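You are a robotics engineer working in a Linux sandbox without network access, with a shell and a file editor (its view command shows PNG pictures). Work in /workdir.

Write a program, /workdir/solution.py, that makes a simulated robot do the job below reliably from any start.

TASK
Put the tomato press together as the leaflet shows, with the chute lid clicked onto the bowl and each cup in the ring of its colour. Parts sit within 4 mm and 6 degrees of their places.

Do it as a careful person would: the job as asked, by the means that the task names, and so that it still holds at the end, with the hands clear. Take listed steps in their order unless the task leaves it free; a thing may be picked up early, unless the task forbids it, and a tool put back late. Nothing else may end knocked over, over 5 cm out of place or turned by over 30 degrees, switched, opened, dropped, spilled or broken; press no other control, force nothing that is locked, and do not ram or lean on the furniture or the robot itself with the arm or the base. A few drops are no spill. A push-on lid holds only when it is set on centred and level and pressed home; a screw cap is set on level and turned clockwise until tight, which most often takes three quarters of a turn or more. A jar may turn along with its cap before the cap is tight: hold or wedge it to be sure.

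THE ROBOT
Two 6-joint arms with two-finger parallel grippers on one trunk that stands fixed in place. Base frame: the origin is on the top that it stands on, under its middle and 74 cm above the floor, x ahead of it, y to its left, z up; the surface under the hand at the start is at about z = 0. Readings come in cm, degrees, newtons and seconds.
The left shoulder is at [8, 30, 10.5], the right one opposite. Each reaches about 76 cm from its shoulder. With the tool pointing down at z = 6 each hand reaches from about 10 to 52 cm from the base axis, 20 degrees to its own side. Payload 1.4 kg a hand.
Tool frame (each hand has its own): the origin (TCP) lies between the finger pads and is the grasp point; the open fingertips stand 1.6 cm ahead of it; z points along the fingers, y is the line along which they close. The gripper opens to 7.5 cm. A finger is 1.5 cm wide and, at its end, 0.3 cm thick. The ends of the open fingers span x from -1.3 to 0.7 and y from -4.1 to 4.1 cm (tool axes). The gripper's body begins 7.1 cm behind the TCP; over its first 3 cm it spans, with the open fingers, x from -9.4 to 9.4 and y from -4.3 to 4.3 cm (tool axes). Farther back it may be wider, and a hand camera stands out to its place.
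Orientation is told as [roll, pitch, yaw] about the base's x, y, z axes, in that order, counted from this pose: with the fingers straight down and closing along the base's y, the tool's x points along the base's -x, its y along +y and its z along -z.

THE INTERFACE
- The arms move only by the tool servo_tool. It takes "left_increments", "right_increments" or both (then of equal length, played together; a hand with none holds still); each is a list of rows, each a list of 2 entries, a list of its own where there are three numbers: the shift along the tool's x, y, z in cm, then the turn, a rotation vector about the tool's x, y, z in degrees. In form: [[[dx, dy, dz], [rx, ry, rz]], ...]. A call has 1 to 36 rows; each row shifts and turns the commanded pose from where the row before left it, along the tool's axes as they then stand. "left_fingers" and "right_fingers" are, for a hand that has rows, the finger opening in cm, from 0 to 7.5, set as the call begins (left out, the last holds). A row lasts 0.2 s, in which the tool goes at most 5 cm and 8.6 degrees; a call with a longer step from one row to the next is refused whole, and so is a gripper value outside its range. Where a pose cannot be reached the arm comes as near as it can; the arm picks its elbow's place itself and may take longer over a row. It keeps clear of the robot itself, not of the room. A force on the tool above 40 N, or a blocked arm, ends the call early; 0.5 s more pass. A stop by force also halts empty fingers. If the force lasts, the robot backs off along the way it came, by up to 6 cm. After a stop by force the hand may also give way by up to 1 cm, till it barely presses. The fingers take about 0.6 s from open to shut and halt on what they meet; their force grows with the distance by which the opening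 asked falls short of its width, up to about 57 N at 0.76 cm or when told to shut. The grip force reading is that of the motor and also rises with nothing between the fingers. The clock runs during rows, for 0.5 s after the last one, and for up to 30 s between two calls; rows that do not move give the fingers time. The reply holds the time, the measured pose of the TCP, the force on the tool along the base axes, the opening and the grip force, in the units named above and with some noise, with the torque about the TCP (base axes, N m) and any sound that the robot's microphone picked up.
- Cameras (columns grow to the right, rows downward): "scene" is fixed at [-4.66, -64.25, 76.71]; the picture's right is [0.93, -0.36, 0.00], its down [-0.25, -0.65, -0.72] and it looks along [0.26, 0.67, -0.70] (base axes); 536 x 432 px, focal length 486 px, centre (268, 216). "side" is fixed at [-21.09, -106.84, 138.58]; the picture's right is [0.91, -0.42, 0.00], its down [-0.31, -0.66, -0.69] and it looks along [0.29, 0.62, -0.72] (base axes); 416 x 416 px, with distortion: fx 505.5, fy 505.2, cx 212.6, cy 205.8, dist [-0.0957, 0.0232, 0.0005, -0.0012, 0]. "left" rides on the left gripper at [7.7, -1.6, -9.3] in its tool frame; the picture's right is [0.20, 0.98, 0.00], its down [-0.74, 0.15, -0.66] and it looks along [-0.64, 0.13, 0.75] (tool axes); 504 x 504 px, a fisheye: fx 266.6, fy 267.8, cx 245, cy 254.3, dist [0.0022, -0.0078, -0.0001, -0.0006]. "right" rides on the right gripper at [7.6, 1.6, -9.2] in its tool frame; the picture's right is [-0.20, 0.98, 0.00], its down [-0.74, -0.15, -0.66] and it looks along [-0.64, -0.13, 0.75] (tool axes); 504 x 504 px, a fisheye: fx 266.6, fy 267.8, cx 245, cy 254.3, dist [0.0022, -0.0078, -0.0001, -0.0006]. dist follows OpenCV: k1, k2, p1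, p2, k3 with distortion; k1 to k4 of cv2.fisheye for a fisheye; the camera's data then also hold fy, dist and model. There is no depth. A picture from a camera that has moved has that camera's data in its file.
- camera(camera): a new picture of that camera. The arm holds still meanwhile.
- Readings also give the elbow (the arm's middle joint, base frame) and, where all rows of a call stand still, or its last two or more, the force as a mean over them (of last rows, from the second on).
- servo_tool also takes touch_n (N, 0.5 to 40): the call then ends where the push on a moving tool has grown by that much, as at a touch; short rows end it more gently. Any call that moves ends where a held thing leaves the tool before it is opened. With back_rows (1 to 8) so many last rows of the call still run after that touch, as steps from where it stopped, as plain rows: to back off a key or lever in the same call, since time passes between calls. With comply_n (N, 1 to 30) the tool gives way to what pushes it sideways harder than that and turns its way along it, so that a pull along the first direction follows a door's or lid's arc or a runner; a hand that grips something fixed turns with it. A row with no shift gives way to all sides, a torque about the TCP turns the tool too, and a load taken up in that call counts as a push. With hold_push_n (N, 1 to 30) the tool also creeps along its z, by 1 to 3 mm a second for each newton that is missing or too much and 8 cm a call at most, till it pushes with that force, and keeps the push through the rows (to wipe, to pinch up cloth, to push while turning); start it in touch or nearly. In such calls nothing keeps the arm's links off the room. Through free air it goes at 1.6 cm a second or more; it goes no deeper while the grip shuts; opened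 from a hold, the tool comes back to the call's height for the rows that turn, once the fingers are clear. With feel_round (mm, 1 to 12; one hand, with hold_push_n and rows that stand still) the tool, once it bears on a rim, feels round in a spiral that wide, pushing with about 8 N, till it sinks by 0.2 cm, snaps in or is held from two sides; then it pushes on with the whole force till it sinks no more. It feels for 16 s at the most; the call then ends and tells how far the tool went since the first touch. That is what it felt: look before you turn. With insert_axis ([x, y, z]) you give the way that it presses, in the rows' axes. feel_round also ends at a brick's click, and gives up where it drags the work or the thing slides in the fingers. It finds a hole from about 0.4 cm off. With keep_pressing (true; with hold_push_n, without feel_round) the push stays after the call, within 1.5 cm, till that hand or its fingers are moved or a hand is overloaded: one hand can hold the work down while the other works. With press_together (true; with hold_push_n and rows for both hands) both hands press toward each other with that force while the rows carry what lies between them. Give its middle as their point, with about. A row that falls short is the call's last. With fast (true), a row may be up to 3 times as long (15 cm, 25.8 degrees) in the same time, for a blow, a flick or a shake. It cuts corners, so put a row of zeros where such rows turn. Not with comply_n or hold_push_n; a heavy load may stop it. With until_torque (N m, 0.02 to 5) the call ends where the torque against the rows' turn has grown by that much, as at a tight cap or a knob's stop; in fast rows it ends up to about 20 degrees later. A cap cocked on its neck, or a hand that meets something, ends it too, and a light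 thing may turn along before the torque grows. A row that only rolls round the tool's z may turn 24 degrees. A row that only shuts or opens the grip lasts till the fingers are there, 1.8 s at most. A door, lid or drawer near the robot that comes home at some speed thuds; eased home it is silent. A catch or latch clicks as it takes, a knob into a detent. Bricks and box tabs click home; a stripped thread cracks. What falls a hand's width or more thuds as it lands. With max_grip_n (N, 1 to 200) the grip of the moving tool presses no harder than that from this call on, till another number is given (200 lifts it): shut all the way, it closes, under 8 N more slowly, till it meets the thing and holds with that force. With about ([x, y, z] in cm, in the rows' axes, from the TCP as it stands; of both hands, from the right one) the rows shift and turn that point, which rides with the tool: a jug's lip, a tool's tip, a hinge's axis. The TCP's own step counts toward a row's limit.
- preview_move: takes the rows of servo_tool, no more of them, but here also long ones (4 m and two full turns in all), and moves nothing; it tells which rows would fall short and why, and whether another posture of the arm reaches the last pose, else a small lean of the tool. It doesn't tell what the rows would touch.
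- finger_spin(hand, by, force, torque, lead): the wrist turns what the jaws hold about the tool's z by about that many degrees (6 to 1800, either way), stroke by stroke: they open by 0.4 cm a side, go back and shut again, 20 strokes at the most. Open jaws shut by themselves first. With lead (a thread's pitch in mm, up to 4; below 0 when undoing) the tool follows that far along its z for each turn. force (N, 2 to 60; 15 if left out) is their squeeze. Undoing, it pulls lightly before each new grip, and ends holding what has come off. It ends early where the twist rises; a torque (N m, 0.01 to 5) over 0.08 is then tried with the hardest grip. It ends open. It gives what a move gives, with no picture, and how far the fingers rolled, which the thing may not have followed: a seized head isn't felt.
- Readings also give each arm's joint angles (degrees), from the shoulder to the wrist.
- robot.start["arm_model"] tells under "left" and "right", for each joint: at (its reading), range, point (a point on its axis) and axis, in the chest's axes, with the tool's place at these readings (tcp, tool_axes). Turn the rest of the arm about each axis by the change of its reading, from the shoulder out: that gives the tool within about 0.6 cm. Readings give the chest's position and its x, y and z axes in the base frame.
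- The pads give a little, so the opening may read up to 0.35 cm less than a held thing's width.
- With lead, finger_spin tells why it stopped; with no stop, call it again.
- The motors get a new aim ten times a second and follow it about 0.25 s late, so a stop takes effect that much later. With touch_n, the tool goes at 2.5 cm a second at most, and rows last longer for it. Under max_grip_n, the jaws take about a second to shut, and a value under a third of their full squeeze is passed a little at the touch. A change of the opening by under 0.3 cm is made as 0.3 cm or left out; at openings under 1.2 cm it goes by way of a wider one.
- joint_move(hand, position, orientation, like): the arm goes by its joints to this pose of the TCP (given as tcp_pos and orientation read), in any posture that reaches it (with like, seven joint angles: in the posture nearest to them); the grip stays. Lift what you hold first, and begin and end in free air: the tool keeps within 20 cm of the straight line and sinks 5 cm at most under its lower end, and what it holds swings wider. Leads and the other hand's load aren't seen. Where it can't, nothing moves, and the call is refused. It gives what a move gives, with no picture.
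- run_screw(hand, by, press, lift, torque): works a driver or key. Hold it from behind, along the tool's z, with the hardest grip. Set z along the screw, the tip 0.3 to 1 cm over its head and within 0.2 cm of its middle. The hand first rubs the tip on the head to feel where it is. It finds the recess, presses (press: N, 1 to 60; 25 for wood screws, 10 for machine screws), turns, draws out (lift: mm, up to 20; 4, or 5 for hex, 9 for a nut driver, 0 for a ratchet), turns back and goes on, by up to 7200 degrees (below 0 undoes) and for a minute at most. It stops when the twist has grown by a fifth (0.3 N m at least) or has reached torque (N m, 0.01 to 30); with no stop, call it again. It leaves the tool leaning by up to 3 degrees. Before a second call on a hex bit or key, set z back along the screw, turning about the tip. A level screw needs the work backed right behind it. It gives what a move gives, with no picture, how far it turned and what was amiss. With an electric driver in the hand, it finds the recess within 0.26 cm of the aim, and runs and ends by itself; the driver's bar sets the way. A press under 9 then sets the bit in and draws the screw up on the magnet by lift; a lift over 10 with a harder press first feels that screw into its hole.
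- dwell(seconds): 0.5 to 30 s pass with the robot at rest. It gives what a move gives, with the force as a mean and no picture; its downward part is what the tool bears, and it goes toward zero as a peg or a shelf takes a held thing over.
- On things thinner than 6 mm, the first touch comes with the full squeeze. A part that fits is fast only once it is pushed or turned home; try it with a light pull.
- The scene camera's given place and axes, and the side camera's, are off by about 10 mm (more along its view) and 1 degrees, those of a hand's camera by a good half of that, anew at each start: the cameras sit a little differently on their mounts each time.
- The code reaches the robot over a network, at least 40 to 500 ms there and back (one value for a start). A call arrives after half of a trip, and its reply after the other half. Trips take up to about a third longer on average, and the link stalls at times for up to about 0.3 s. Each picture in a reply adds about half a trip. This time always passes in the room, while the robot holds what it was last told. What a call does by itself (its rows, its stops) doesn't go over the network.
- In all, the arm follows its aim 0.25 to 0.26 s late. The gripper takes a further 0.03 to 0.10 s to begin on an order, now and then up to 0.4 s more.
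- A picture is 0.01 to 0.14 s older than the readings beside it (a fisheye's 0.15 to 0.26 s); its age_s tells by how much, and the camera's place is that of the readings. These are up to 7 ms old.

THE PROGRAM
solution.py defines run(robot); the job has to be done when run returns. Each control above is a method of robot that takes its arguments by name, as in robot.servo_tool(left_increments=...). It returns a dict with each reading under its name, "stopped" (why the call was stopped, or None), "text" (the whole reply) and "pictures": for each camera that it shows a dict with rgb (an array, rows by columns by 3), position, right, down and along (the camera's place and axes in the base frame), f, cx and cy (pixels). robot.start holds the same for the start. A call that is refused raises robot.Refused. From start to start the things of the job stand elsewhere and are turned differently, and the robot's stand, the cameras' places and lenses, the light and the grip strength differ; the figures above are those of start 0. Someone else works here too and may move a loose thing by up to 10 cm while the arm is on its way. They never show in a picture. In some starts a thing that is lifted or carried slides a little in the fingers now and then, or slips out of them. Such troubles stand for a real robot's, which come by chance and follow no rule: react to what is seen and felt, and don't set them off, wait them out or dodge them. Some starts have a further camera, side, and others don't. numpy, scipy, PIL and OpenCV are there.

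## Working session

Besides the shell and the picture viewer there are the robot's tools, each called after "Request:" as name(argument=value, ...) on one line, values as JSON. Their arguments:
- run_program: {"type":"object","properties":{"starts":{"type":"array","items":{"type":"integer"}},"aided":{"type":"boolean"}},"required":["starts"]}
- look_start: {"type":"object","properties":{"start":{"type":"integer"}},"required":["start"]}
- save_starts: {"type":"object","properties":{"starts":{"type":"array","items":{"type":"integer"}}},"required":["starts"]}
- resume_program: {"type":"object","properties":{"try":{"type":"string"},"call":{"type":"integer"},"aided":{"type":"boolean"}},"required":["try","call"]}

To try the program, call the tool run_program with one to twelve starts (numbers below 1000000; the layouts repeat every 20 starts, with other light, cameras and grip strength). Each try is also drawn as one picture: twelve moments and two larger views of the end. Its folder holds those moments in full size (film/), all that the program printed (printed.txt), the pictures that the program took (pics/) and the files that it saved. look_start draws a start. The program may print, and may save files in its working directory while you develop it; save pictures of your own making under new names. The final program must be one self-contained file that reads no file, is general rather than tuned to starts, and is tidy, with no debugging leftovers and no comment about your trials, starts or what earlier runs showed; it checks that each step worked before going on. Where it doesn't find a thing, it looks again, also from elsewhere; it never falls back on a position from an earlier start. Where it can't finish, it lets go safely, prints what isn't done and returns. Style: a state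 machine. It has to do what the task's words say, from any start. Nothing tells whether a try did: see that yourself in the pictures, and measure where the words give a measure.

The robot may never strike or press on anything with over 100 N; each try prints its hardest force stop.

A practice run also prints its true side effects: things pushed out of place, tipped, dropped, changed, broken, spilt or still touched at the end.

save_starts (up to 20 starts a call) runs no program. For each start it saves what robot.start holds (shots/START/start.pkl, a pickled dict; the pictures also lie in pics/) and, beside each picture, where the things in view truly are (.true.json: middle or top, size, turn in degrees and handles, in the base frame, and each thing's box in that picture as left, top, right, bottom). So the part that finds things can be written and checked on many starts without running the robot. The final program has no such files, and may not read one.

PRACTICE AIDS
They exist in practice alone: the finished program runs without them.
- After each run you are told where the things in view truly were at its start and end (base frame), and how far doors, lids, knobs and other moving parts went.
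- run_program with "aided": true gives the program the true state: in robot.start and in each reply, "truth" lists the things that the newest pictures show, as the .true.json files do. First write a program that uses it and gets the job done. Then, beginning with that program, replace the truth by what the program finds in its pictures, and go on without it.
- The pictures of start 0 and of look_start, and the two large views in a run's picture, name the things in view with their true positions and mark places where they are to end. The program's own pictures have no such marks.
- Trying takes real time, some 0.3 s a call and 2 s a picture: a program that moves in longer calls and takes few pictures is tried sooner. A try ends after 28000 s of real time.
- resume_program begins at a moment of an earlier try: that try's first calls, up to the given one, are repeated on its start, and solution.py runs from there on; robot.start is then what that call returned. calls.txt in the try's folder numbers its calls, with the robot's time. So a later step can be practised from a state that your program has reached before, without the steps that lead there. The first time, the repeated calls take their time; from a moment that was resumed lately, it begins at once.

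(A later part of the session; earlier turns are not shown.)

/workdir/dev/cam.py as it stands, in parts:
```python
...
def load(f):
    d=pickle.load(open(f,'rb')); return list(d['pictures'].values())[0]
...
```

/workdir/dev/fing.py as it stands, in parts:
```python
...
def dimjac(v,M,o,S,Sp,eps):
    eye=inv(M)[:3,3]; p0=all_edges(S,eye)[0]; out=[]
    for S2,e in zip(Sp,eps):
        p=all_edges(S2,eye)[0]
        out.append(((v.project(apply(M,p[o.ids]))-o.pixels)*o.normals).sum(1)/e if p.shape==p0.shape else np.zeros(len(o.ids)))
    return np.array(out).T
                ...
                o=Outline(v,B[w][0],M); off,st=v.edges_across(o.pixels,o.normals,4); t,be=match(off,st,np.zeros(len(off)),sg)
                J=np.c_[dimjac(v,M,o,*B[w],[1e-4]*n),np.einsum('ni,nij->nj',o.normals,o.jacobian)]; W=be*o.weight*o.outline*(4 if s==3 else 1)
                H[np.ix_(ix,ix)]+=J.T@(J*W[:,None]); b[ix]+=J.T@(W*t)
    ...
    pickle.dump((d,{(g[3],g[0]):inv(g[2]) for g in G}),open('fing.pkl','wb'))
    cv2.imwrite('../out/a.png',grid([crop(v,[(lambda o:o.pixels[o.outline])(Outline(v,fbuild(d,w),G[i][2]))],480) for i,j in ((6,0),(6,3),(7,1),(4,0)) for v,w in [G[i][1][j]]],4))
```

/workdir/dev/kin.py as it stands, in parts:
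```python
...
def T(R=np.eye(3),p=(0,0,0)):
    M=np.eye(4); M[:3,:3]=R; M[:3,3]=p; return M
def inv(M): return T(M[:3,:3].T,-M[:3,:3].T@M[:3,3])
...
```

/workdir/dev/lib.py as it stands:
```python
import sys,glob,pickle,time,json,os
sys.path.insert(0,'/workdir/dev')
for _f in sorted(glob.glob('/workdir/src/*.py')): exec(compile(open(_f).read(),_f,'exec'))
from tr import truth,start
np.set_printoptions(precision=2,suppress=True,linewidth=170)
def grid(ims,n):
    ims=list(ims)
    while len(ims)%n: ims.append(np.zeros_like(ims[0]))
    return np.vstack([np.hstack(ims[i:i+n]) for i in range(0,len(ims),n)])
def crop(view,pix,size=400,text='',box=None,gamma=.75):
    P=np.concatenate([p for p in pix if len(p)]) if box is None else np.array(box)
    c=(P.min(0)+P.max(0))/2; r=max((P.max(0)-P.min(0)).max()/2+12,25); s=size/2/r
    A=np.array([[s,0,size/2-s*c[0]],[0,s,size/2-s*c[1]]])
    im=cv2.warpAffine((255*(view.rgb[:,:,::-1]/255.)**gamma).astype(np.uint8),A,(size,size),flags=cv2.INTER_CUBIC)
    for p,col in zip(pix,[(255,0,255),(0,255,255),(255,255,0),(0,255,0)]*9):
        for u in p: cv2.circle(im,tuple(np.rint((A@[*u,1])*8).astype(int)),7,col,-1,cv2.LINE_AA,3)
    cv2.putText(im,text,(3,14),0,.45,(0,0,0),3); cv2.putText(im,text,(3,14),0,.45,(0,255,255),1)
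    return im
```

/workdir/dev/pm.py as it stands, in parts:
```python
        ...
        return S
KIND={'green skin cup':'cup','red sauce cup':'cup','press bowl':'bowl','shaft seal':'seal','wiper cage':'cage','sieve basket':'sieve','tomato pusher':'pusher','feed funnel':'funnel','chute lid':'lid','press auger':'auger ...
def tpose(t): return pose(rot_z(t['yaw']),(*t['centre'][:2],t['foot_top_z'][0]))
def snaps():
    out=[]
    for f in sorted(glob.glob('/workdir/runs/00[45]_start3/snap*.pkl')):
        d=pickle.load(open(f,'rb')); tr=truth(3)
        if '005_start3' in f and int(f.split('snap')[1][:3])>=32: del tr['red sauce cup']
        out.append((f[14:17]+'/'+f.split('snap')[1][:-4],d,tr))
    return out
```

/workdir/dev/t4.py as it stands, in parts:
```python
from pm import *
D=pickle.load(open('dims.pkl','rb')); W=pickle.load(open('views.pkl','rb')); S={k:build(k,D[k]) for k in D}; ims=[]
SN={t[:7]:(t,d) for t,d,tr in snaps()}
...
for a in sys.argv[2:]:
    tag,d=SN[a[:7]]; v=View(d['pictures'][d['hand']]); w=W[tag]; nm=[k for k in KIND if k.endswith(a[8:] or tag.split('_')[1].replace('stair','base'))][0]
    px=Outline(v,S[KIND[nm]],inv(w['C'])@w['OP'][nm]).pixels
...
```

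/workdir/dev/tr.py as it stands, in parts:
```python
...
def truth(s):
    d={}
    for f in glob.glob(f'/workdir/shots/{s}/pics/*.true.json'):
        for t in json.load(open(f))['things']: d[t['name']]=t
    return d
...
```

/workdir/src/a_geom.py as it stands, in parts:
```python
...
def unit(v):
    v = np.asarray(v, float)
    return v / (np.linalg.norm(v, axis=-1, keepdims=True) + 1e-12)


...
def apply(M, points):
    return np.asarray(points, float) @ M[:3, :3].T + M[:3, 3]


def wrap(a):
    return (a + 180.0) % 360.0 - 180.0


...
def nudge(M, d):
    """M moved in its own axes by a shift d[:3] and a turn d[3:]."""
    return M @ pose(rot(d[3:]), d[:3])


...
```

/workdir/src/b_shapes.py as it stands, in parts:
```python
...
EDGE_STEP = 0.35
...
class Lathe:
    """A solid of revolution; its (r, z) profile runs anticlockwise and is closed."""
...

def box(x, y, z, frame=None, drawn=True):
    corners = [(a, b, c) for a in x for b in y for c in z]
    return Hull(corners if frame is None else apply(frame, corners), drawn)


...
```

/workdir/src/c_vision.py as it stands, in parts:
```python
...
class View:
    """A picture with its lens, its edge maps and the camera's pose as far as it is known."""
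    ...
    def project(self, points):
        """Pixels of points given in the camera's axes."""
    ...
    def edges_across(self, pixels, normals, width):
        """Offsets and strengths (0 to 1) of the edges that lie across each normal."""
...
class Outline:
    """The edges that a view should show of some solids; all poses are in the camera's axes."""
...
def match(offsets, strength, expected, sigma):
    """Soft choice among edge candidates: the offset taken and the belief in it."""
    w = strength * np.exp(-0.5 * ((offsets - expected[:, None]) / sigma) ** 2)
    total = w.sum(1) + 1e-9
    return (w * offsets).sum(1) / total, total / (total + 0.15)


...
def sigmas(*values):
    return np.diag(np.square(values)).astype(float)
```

View /workdir/out/a.png

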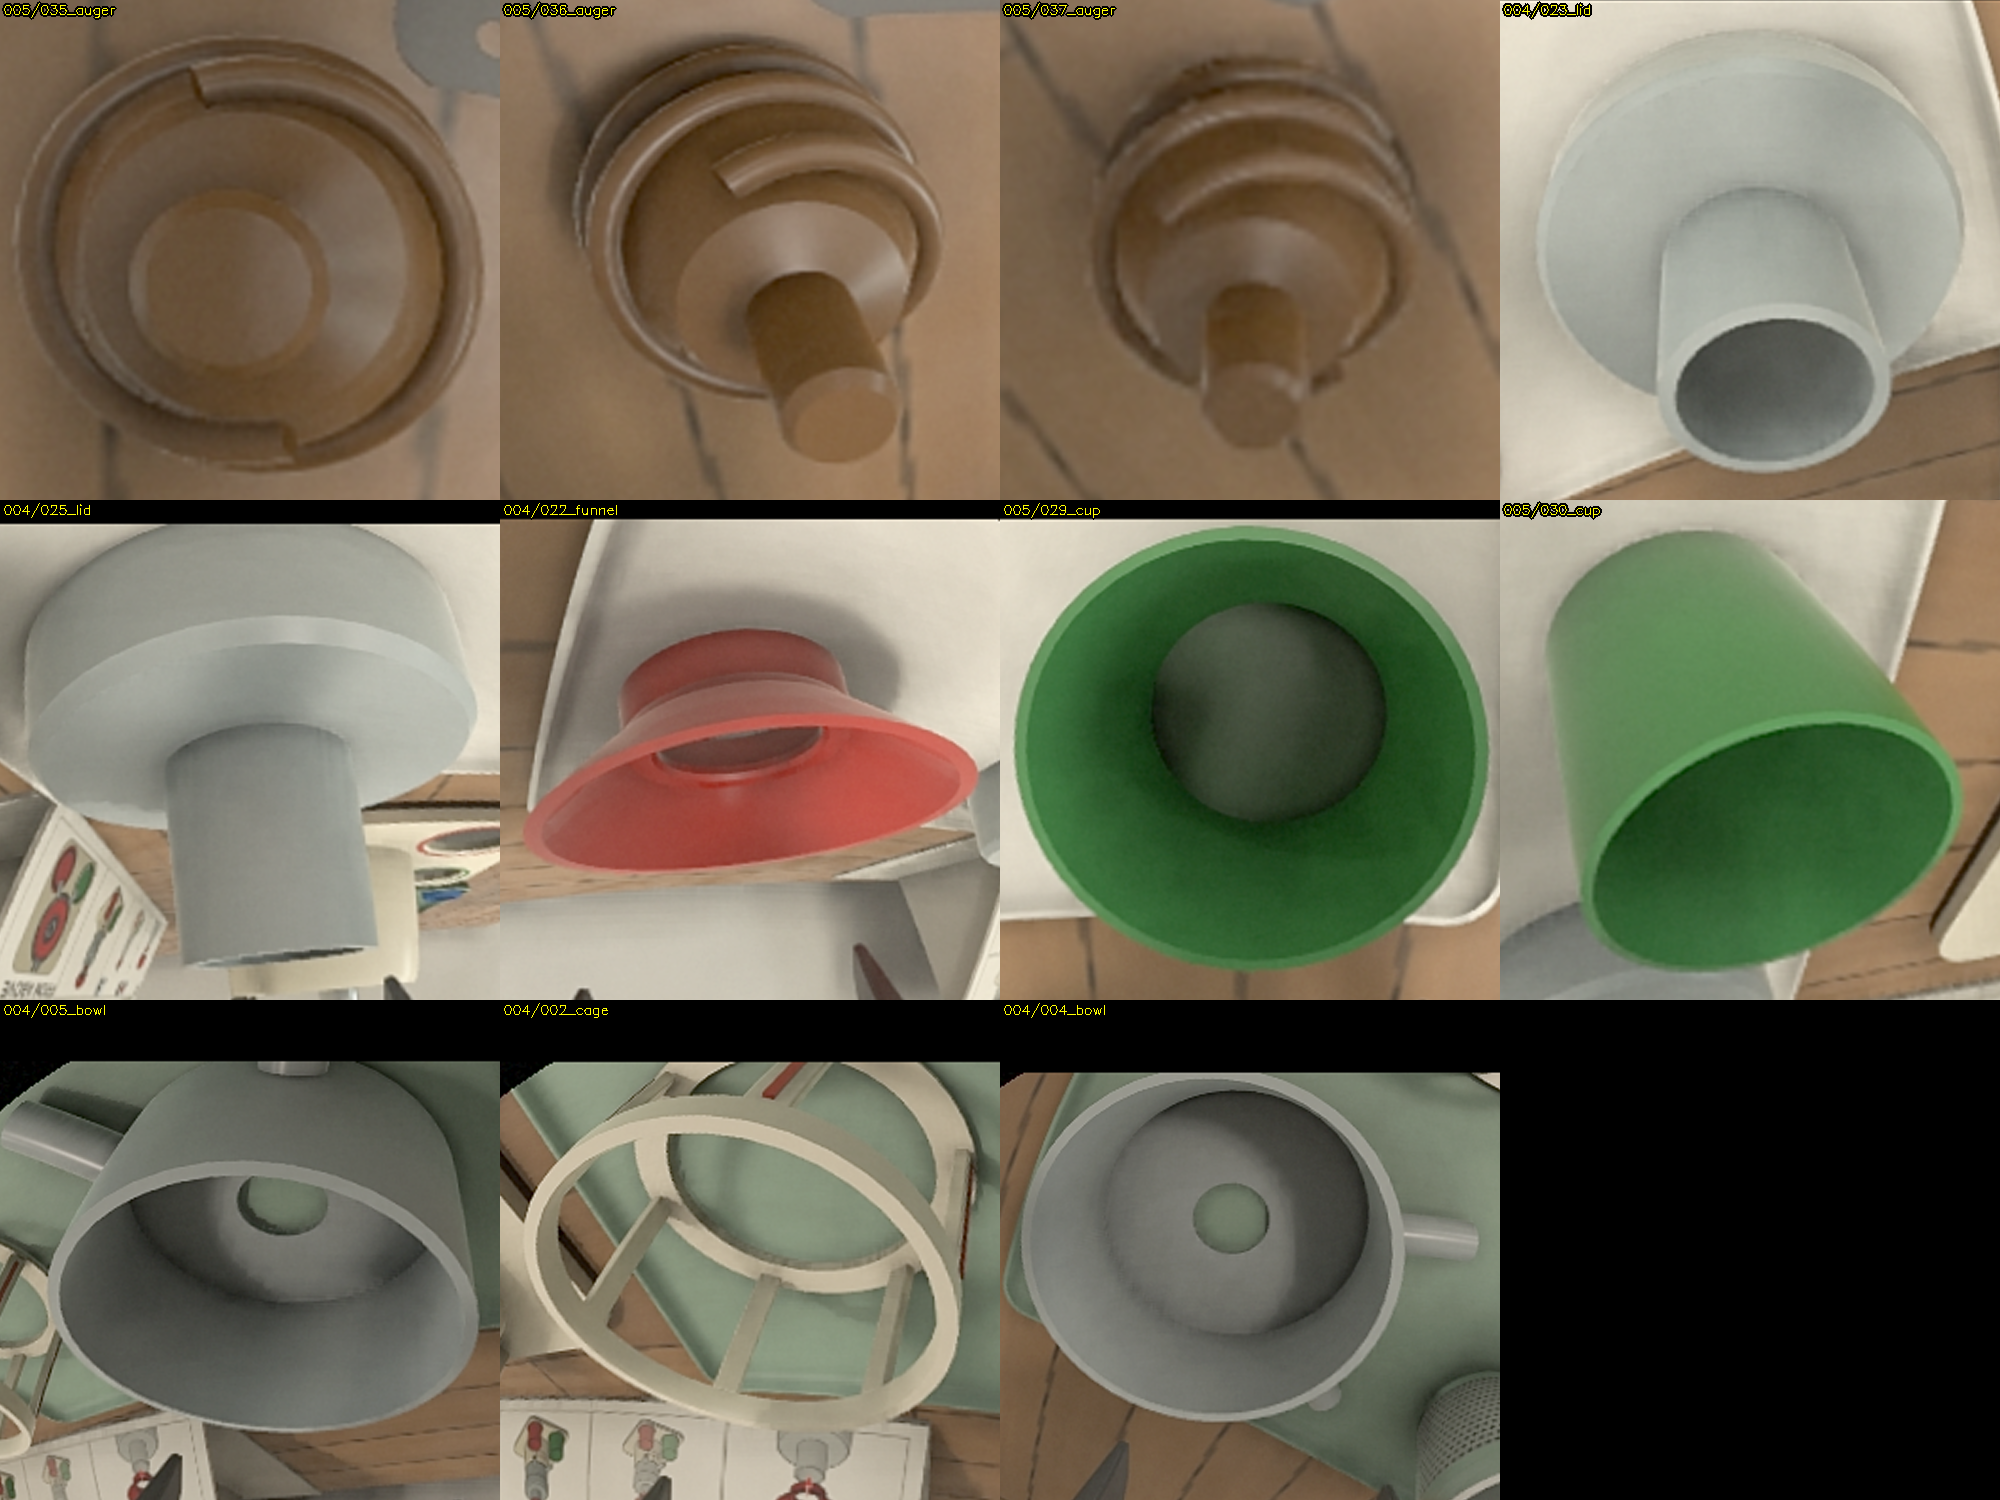

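```bash
cd /workdir; python3 - <<'EOF'
s=open('src/b_shapes.py').read()
s=s.replace('''def box(x, y, z,''','''class Rib:
    """A round bar along a line of closely set points."""

    def __init__(self, line, radius):
        self.frame, self.drawn = np.eye(4), True
        self.line, self.radius, self.along = line, radius, unit(np.gradient(line, axis=0))
        self.middle = line.mean(0)
        self.reach = np.linalg.norm(line - self.middle, axis=1).max() + radius

    def edges(self, eye):
        side = unit(np.cross(self.along, eye - self.line))
        normals, there = np.r_[side, -side], np.ones(2 * len(side), bool)
        return np.tile(self.line, (2, 1)) + self.radius * normals, np.tile(self.along, (2, 1)), normals, there, there

    def hit(self, eye, d):
        dd, dc = (d * d).sum(1)[:, None], d @ (self.line - eye).T
        disc = dc * dc - dd * (((self.line - eye) ** 2).sum(1) - self.radius ** 2)
        return np.where(disc > 0, (dc - np.sqrt(np.abs(disc))) / dd, np.inf).min(1)

    def skin(self, step):
        line = self.line[::max(1, int(step / EDGE_STEP))]
        normals = unit(line * [1, 1, 0])
        return line + self.radius * normals, normals


def helix(radii, heights, angles, count):
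    r, z, t = (np.linspace(*v, count) for v in (radii, heights, np.radians(angles)))
    return np.c_[r * np.cos(t), r * np.sin(t), z]


def disc(radius, frame):
    """A circle drawn on a level face."""
    return Lathe([(0, 0), (radius, 0), (radius, 0.01), (0, 0.01)], frame, soft=(1,))


def box(x, y, z,''')
open('src/b_shapes.py','w').write(s)
EOF
cd dev; cat > t7.py <<'EOF'
from pm import *
W=pickle.load(open('views.pkl','rb')); SN={t[:7]:(t,d) for t,d,tr in snaps()}
V=[]
for a in ('005/035','005/036','005/037'):
    tag,d=SN[a]; w=W[tag]; V.append((View(d['pictures'][d['hand']]),inv(w['C'])@w['OP']['press auger']))
def aug(x):
    rb,r1,z1,z2,rp,Rt,zt,Rb,zb,sw,ph,rr=x
    return [Lathe([(0,0),(rb,0),(r1,z1),(rp,z2),(rp,7.3),(rp-.1,7.4),(0,7.4)],soft=(4,))]+[Rib(helix((Rb,Rt),(zb,zt),(ph+k-sw*100,ph+k),56),rr) for k in (0,180)]
best=[]
for ph in range(0,180,10):
  for zt in (3.4,3.7,4.0):
    for sw in (3.6,4.5,5.4):
        x=[2.5,1.65,4.6,5.2,.73,2.0,zt,2.6,.5,sw,ph,.3]; S=aug(x); sc=0
        for v,M in V:
            o=Outline(v,S,M); off,st=v.edges_across(o.pixels,o.normals,4); sc+=(st*np.exp(-.5*(off/1.5)**2)).max(1).mean()
        best.append((sc,x))
best.sort(reverse=True)
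for b in best[:6]: print(b)
x=best[0][1]
cv2.imwrite('../out/a.png',grid([crop(v,[Outline(v,aug(x),M).pixels],600) for v,M in V],3))
print(truth(3)['press auger'])
EOF
python3 t7.py
```

```text
(np.float64(2.0502481122989), [2.5, 1.65, 4.6, 5.2, 0.73, 2.0, 3.7, 2.6, 0.5, 5.4, 30, 0.3])
(np.float64(2.04616548321902), [2.5, 1.65, 4.6, 5.2, 0.73, 2.0, 3.7, 2.6, 0.5, 5.4, 40, 0.3])
(np.float64(2.0419690531192383), [2.5, 1.65, 4.6, 5.2, 0.73, 2.0, 4.0, 2.6, 0.5, 4.5, 40, 0.3])
(np.float64(2.0417577078147424), [2.5, 1.65, 4.6, 5.2, 0.73, 2.0, 4.0, 2.6, 0.5, 4.5, 30, 0.3])
(np.float64(2.0349932537808537), [2.5, 1.65, 4.6, 5.2, 0.73, 2.0, 4.0, 2.6, 0.5, 3.6, 60, 0.3])
(np.float64(2.033782119560218), [2.5, 1.65, 4.6, 5.2, 0.73, 2.0, 4.0, 2.6, 0.5, 3.6, 40, 0.3])
{'name': 'press auger', 'centre': [11.2, -17.2, 3.7], 'size': [5.8, 5.8, 7.4], 'yaw': 180.0, 'tilt': 0, 'foot_top_z': [0.0, 7.4]}
```

View /workdir/out/a.png

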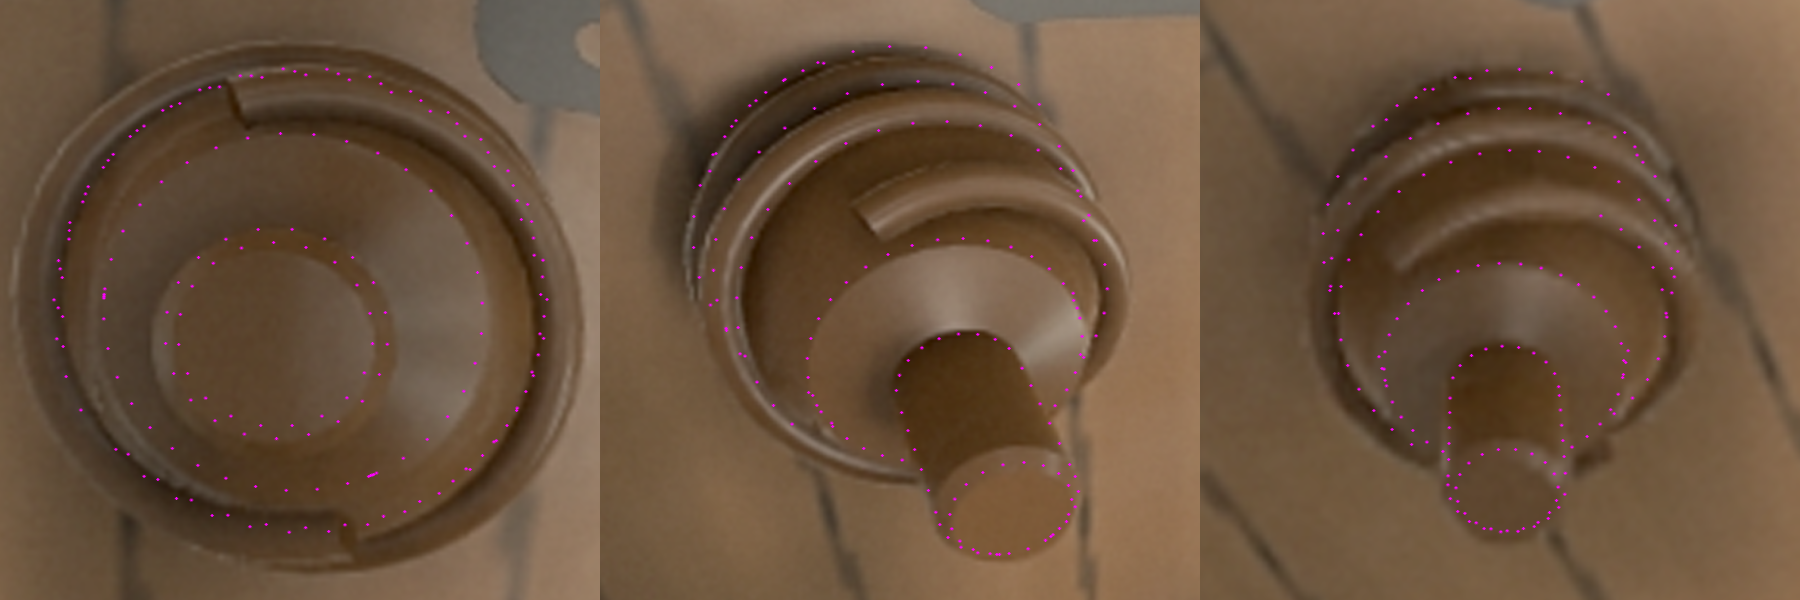

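```bash
cd /workdir/dev; cat > t7.py <<'EOF'
from fing import *
W=pickle.load(open('views.pkl','rb')); SN={t[:7]:(t,d) for t,d,tr in snaps()}
V0=[]
for a in ('005/035','005/036','005/037'):
    tag,d=SN[a]; w=W[tag]; V0.append([View(d['pictures'][d['hand']]),inv(w['C'])@w['OP']['press auger']])
def aug(x):
    rb,r1,z1,z2,rp,Rt,zt,Rb,zb,sw,ph,rr=x
    return [Lathe([(0,0),(rb,0),(r1,z1),(rp,z2),(rp,7.3),(rp-.1,7.4),(0,7.4)],soft=(4,))]+[Rib(helix((Rb,Rt),(zb,zt),(ph*100+k-sw*100,ph*100+k),56),rr) for k in (0,180)]
v,M=V0[0]
# ends of the ribs seen from above
for r,z in ((2.3,3.6),):
    t=np.radians(np.arange(360)); P=v.project(apply(M,np.c_[r*np.cos(t),r*np.sin(t),z+0*t])); c=P.mean(0)
    a=np.degrees(np.arctan2(*(P-c).T[::-1])); print(np.argmin(np.abs(wrap(a+104))))
ph0=np.argmin(np.abs(wrap(a+104)))/100
res=[]
for zt in (3.4,3.8):
  for sw in (3.6,4.5,5.4):
    x0=np.array([2.5,1.65,4.6,5.2,.75,2.25,zt,2.62,.6,sw,ph0,.28]); x=x0.copy(); V=[list(a) for a in V0]
    sg0=np.array([.2,.2,.2,.2,.1,.2,.4,.05,.3,1,.03,.05])
    for sg in (3,3,2.5,2,2,1.5,1.2,1,1,.8):
        n=12; H=np.zeros((n+18,n+18)); b=np.zeros(n+18); H[:n,:n]=np.diag(1/sg0**2); b[:n]=(x0-x)/sg0**2
        S=aug(x); Sp=[aug(x+e*1e-4) for e in np.eye(n)]; sc=[]
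        for i,(v,M) in enumerate(V):
            ix=np.r_[np.arange(n),n+6*i+np.arange(6)]; K=np.linalg.inv(sigmas(.2,.2,.1,.5,.5,.5)); H[np.ix_(ix[n:],ix[n:])]+=K; b[ix[n:]]-=K@gap(V0[i][1],M)
            o=Outline(v,S,M); off,st=v.edges_across(o.pixels,o.normals,2*sg+1); t,be=match(off,st,np.zeros(len(off)),sg)
            J=np.c_[dimjac(v,M,o,S,Sp,[1e-4]*n),np.einsum('ni,nij->nj',o.normals,o.jacobian)]; w=be*o.weight
            H[np.ix_(ix,ix)]+=J.T@(J*w[:,None]); b[ix]+=J.T@(w*t); sc.append(be.mean())
        d=np.linalg.solve(H,b)*1.3; x+=d[:n]
        for i in range(3): V[i][1]=nudge(V[i][1],d[n+6*i:][:6])
    print(x,np.array(sc)); res.append((sum(sc),x,V))
_,x,V=max(res,key=lambda r:r[0])
cv2.imwrite('../out/a.png',grid([crop(v,[Outline(v,aug(x),M).pixels],600) for v,M in V],3))
EOF
python3 t7.py
```

```text
107
[2.63 1.74 4.66 5.   0.77 2.32 3.19 2.62 0.73 3.69 1.07 0.29] [0.68 0.73 0.71]
[2.55 1.73 4.68 5.02 0.77 2.27 3.17 2.65 0.48 4.74 1.08 0.32] [0.73 0.74 0.69]
[2.53 1.73 4.67 5.   0.77 2.34 2.97 2.62 0.76 5.52 1.06 0.3 ] [0.74 0.72 0.66]
[2.64 1.71 4.62 5.01 0.77 2.34 3.31 2.61 0.76 3.72 1.08 0.3 ] [0.67 0.75 0.69]
[2.67 1.71 4.61 5.01 0.77 2.39 3.39 2.57 0.21 4.42 1.07 0.3 ] [0.69 0.76 0.68]
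[2.65 1.72 4.67 5.03 0.77 2.41 3.28 2.66 0.84 5.55 1.08 0.25] [0.65 0.69 0.64]
```

View /workdir/out/a.png

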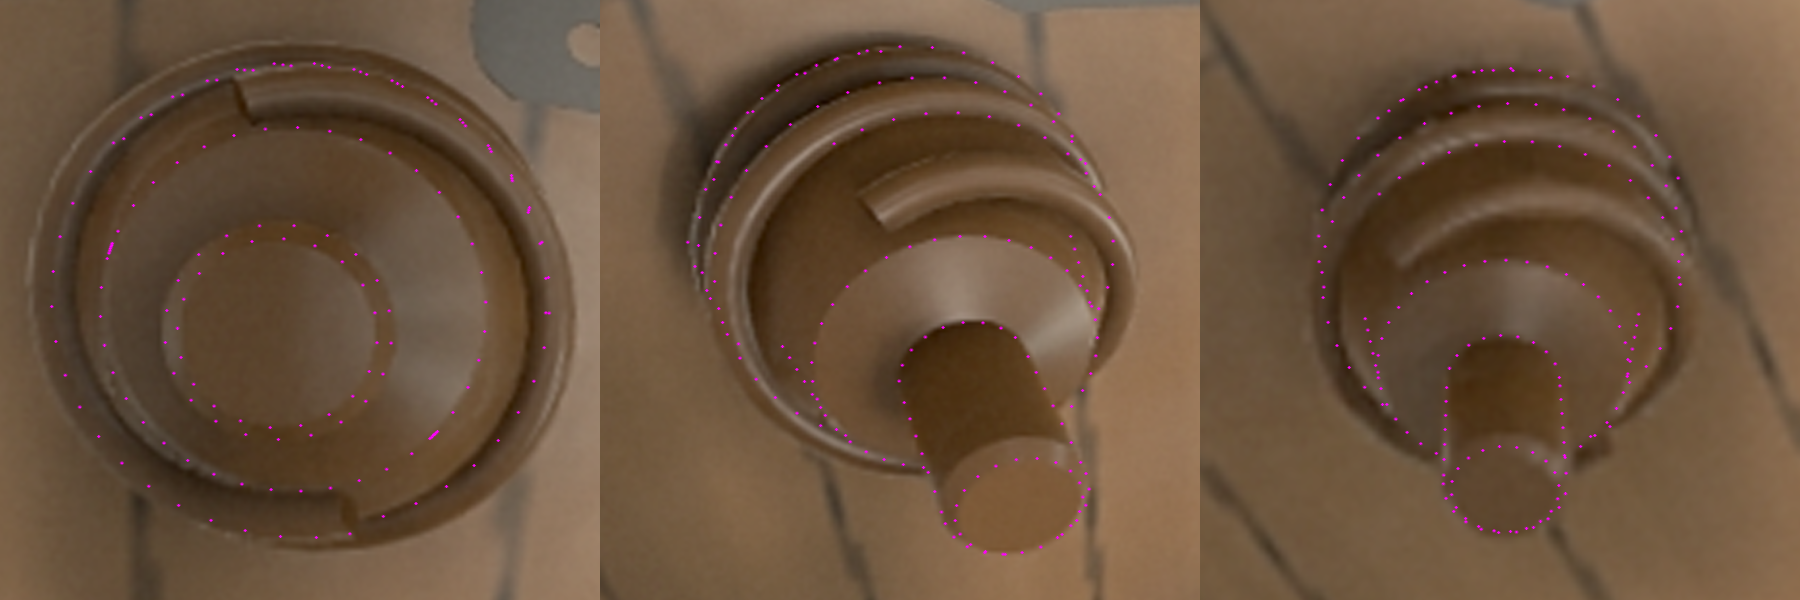

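```bash
cd /workdir/dev; cat > t8.py <<'EOF'
from fing import *
R=Rib(helix((2.6,2.3),(.5,3.4),(-300,107),56),.3)
eye=np.array([5.,0,12]); p,t,n,th,o=R.edges(eye); print(p[:3],p[53:56],R.line[-3:])
d=p+.04*n-eye; print(R.hit(eye,d))
EOF
python3 t8.py
```

```text
[[1.43 2.52 0.51]
 [1.11 2.67 0.57]
 [0.76 2.79 0.64]] [[-0.09  2.6   3.37]
 [-0.42  2.56  3.44]
 [-0.72  2.48  3.5 ]] [[-0.09  2.31  3.29]
 [-0.38  2.27  3.35]
 [-0.67  2.2   3.4 ]]
[ inf  inf  inf  inf 0.77 0.77 0.77 0.78  inf  inf  inf  inf  inf  inf  inf  inf  inf  inf  inf  inf  inf  inf  inf  inf  inf  inf  inf  inf  inf  inf  inf  inf  inf
  inf  inf  inf  inf  inf  inf  inf  inf  inf  inf  inf  inf  inf 1.23 1.23 1.25  inf  inf  inf  inf  inf  inf  inf 0.77 0.77 0.76 0.77 0.78  inf  inf  inf  inf  inf
  inf  inf  inf  inf  inf  inf  inf  inf  inf  inf  inf  inf  inf  inf  inf  inf  inf  inf  inf  inf  inf  inf  inf  inf  inf  inf  inf  inf  inf  inf  inf  inf  inf
  inf  inf  inf  inf  inf  inf  inf 1.24 1.23 1.23 1.24  inf  inf]
```

```bash
cd /workdir/dev; cat >> t7.py <<'EOF'
print(x,[len(Outline(v,aug(x),M).ids) for v,M in V],[M for v,M in V])
cv2.imwrite('../out/a.png',grid([crop(v,[Outline(v,aug(x),M).pixels]+[v.project(apply(M,r.line[-20:])) for r in aug(x)[1:]],600) for v,M in V],3))
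EOF
python3 t7.py | tail -12
```

```text
[2.67 1.71 4.61 5.01 0.77 2.39 3.39 2.57 0.21 4.42 1.07 0.3 ] [0.69 0.76 0.68]
[2.65 1.72 4.67 5.03 0.77 2.41 3.28 2.66 0.84 5.55 1.08 0.25] [0.65 0.69 0.64]
[2.55 1.73 4.68 5.02 0.77 2.27 3.17 2.65 0.48 4.74 1.08 0.32] [161, 178, 181] [array([[ 1.  ,  0.06, -0.07,  0.74],
       [ 0.09, -0.79,  0.61, -8.82],
       [-0.02, -0.61, -0.79, 12.62],
       [ 0.  ,  0.  ,  0.  ,  1.  ]]), array([[  0.97,  -0.19,   0.14,   0.95],
       [ -0.21,  -0.36,   0.91, -11.29],
       [ -0.12,  -0.91,  -0.39,  12.38],
       [  0.  ,   0.  ,   0.  ,   1.  ]]), array([[ 0.9 , -0.43, -0.02,  0.93],
       [-0.29, -0.64,  0.72, -7.91],
       [-0.32, -0.64, -0.7 , 23.73],
       [ 0.  ,  0.  ,  0.  ,  1.  ]])]
```

View /workdir/out/a.png

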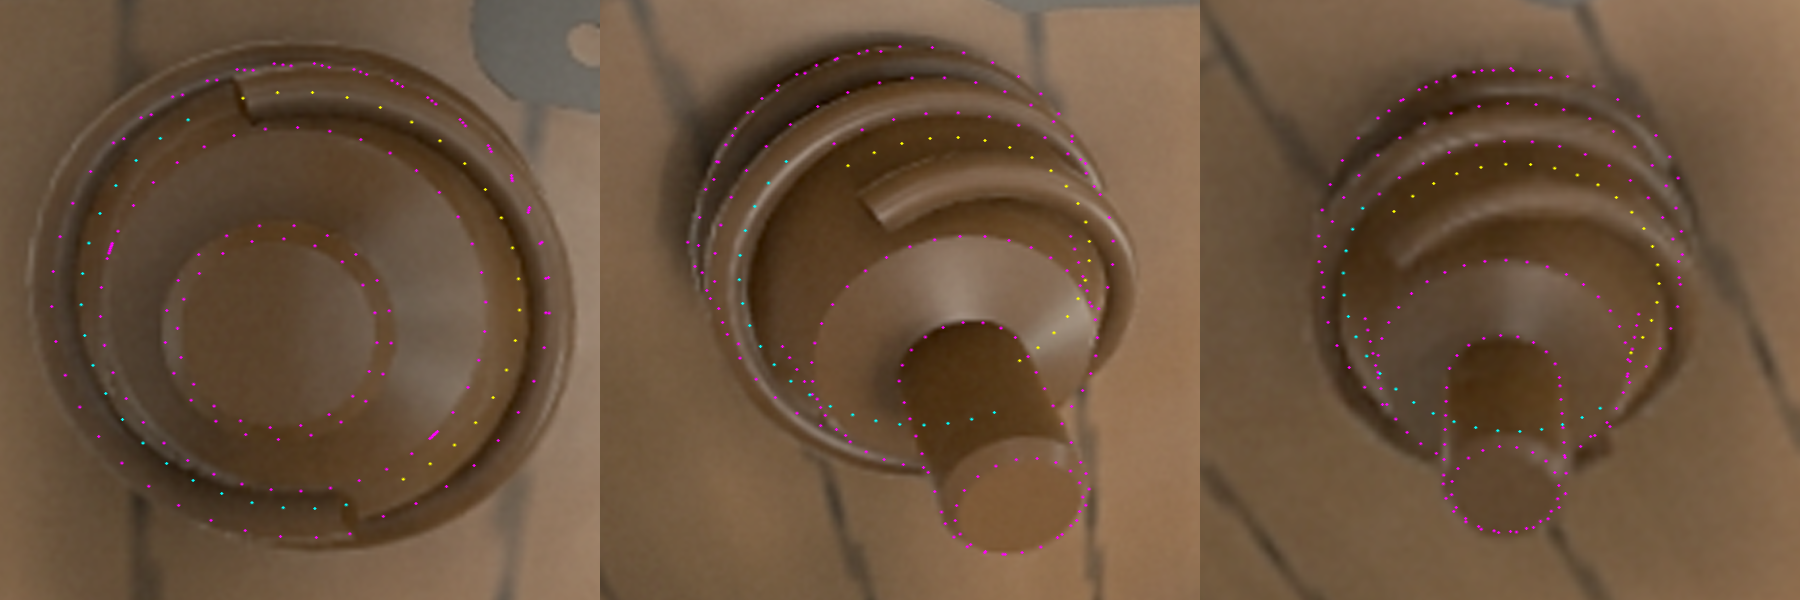

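```bash
cd /workdir/dev; sed -i 's/for zt in (3.4,3.8):/for zt in (4.2,4.4):/; s/for sw in (3.6,4.5,5.4):/for sw in (3.2,3.6,4.2,4.7):/; s/x0=np.array(\[2.5,1.65,4.6,5.2,.75,2.25,zt,2.62,.6,sw,ph0,.28\])/x0=np.array([2.5,1.73,4.65,5.02,.77,2.1,zt,2.7,.6,sw,ph0,.26])/; s/.2,.4,.05,.3,1,.03,.05/.2,.4,.2,.3,1,.03,.05/' t7.py; python3 t7.py | head -10
```

```text
107
[2.81 1.76 4.65 4.93 0.76 2.2  4.51 2.86 0.47 3.01 1.07 0.14] [0.67 0.68 0.69]
[2.76 1.76 4.66 4.93 0.76 2.2  4.34 2.93 0.41 4.11 1.08 0.15] [0.67 0.67 0.64]
[2.75 1.74 4.65 4.95 0.76 2.19 4.25 2.89 0.21 4.35 1.08 0.17] [0.68 0.67 0.66]
[2.65 1.74 4.67 5.   0.77 2.21 4.24 2.81 0.38 4.43 1.07 0.19] [0.67 0.67 0.63]
[2.8  1.76 4.69 4.94 0.76 2.19 4.51 2.93 0.2  3.29 1.07 0.14] [0.68 0.67 0.65]
[2.75 1.76 4.68 4.94 0.76 2.19 4.35 2.91 0.49 4.05 1.08 0.15] [0.66 0.66 0.63]
[2.73 1.75 4.68 4.97 0.76 2.19 4.25 2.87 0.16 4.44 1.07 0.18] [0.66 0.67 0.65]
[2.59 1.74 4.69 5.01 0.77 2.2  4.24 2.82 0.3  4.56 1.07 0.2 ] [0.69 0.67 0.62]
[2.81 1.76 4.65 4.93 0.76 2.2  4.51 2.86 0.47 3.01 1.07 0.14] [306, 272, 287] [array([[ 0.99,  0.06, -0.09,  0.85],
```

View /workdir/out/a.png

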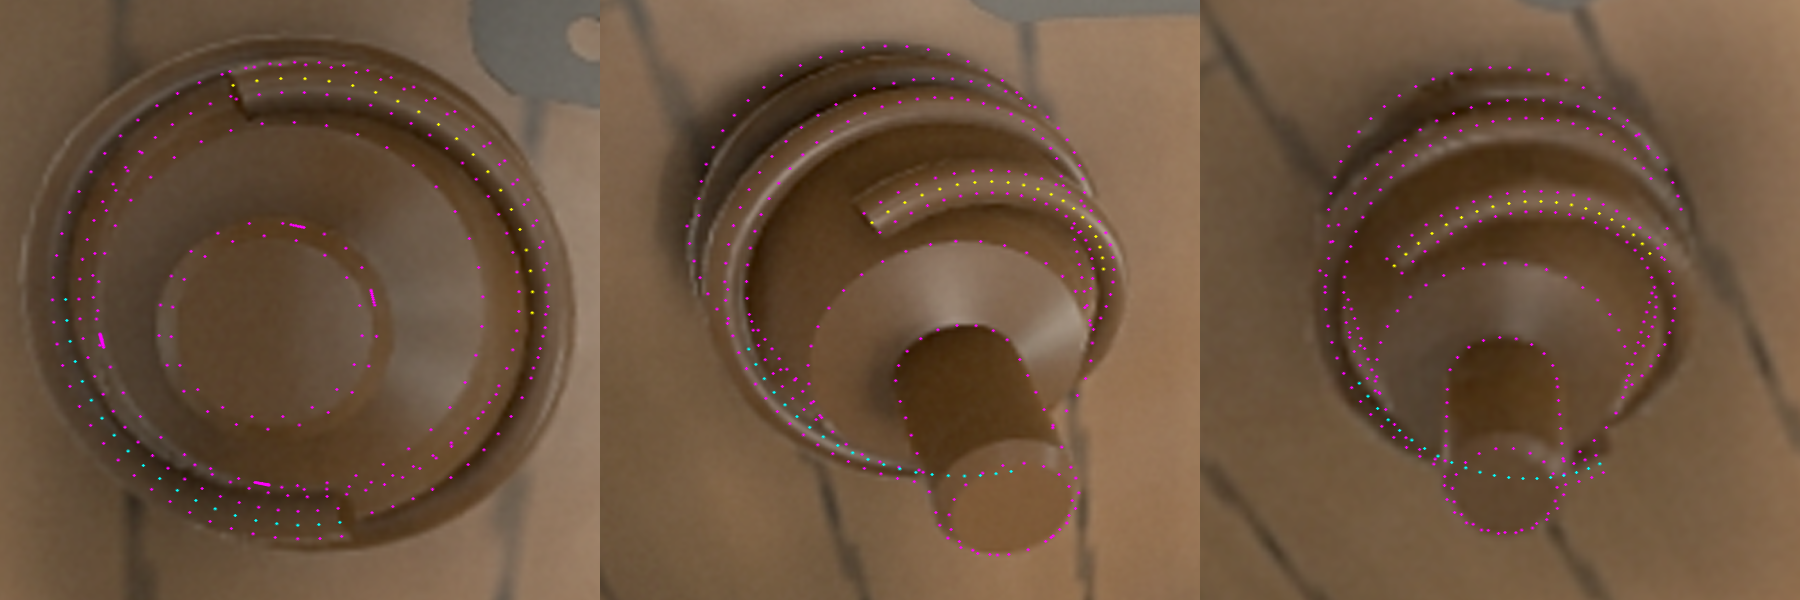

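```bash
cd /workdir/dev; cat > t7.py <<'EOF'
from fing import *
W=pickle.load(open('views.pkl','rb')); SN={t[:7]:(t,d) for t,d,tr in snaps()}
V0=[]
for a in ('005/035','005/036','005/037'):
    tag,d=SN[a]; w=W[tag]; V0.append([View(d['pictures'][d['hand']]),inv(w['C'])@w['OP']['press auger']])
def aug(x):
    rb,r1,z1,z2,rp,Rt,zt,Rb,zb,sw,ph,rr,Rm,zm=x
    out=[Lathe([(0,0),(rb,0),(Rm-.2,zm),(r1,z1),(rp,z2),(rp,7.3),(rp-.1,7.4),(0,7.4)],soft=(2,5))]
    for k in (0,180):
        z=np.linspace(zb,zt,56); t=np.radians(np.linspace(ph*100+k-sw*100,ph*100+k,56)); r=np.interp(z,[zb,zm,zt],[Rb,Rm,Rt])
        out.append(Rib(np.c_[r*np.cos(t),r*np.sin(t),z],rr))
    return out
res=[]
for zm in (2,2.6,3.2):
  for sw in (3.2,3.8,4.4):
   for Rb in (2.3,2.6):
    x0=np.array([Rb-.2,1.73,4.65,5.02,.77,2.1,4.3,Rb,.6,sw,1.07,.28,2.6,zm]); x=x0.copy(); V=[list(a) for a in V0]
    sg0=np.array([.2,.2,.2,.2,.1,.2,.2,.2,.3,1,.03,.01,.03,.5])
    for sg in (3,3,2.5,2,2,1.5,1.2,1,1,.8):
        n=14; H=np.zeros((n+18,n+18)); b=np.zeros(n+18); H[:n,:n]=np.diag(1/sg0**2); b[:n]=(x0-x)/sg0**2
        S=aug(x); Sp=[aug(x+e*1e-4) for e in np.eye(n)]; sc=[]
        for i,(v,M) in enumerate(V):
            ix=np.r_[np.arange(n),n+6*i+np.arange(6)]; K=np.linalg.inv(sigmas(.2,.2,.1,.5,.5,.5)); H[np.ix_(ix[n:],ix[n:])]+=K; b[ix[n:]]-=K@gap(V0[i][1],M)
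            o=Outline(v,S,M); off,st=v.edges_across(o.pixels,o.normals,2*sg+1); t,be=match(off,st,np.zeros(len(off)),sg)
            J=np.c_[dimjac(v,M,o,S,Sp,[1e-4]*n),np.einsum('ni,nij->nj',o.normals,o.jacobian)]; w=be*o.weight
            H[np.ix_(ix,ix)]+=J.T@(J*w[:,None]); b[ix]+=J.T@(w*t); sc.append(be.mean())
        d=np.linalg.solve(H,b)*1.3; x+=d[:n]
        for i in range(3): V[i][1]=nudge(V[i][1],d[n+6*i:][:6])
    res.append((sum(sc),x,V))
res.sort(key=lambda r:-r[0])
for r in res[:6]: print(r[:2])
_,x,V=res[0]
cv2.imwrite('../out/a.png',grid([crop(v,[Outline(v,aug(x),M).pixels],600) for v,M in V],3))
EOF
python3 t7.py
```

```text
(np.float64(2.2770943272651127), array([2.42, 1.71, 4.62, 4.99, 0.76, 2.02, 4.18, 2.62, 0.81, 3.94, 1.07, 0.27, 2.61, 3.  ]))
(np.float64(2.2707382639383225), array([2.52, 1.71, 4.63, 4.99, 0.77, 2.01, 4.2 , 2.67, 0.43, 4.33, 1.07, 0.27, 2.6 , 3.02]))
(np.float64(2.24527019899344), array([2.26, 1.7 , 4.64, 5.  , 0.76, 2.  , 4.25, 2.44, 0.9 , 3.55, 1.07, 0.28, 2.63, 2.93]))
(np.float64(2.244074926205478), array([2.44, 1.71, 4.64, 5.01, 0.76, 2.01, 4.19, 2.47, 0.79, 4.13, 1.07, 0.28, 2.62, 2.97]))
(np.float64(2.243657257956485), array([2.4 , 1.71, 4.63, 4.99, 0.76, 2.02, 4.19, 2.65, 1.03, 3.73, 1.07, 0.28, 2.6 , 2.97]))
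(np.float64(2.226492783372043), array([2.03, 1.7 , 4.63, 5.  , 0.76, 1.99, 4.26, 2.43, 0.75, 3.38, 1.07, 0.28, 2.63, 2.89]))
```

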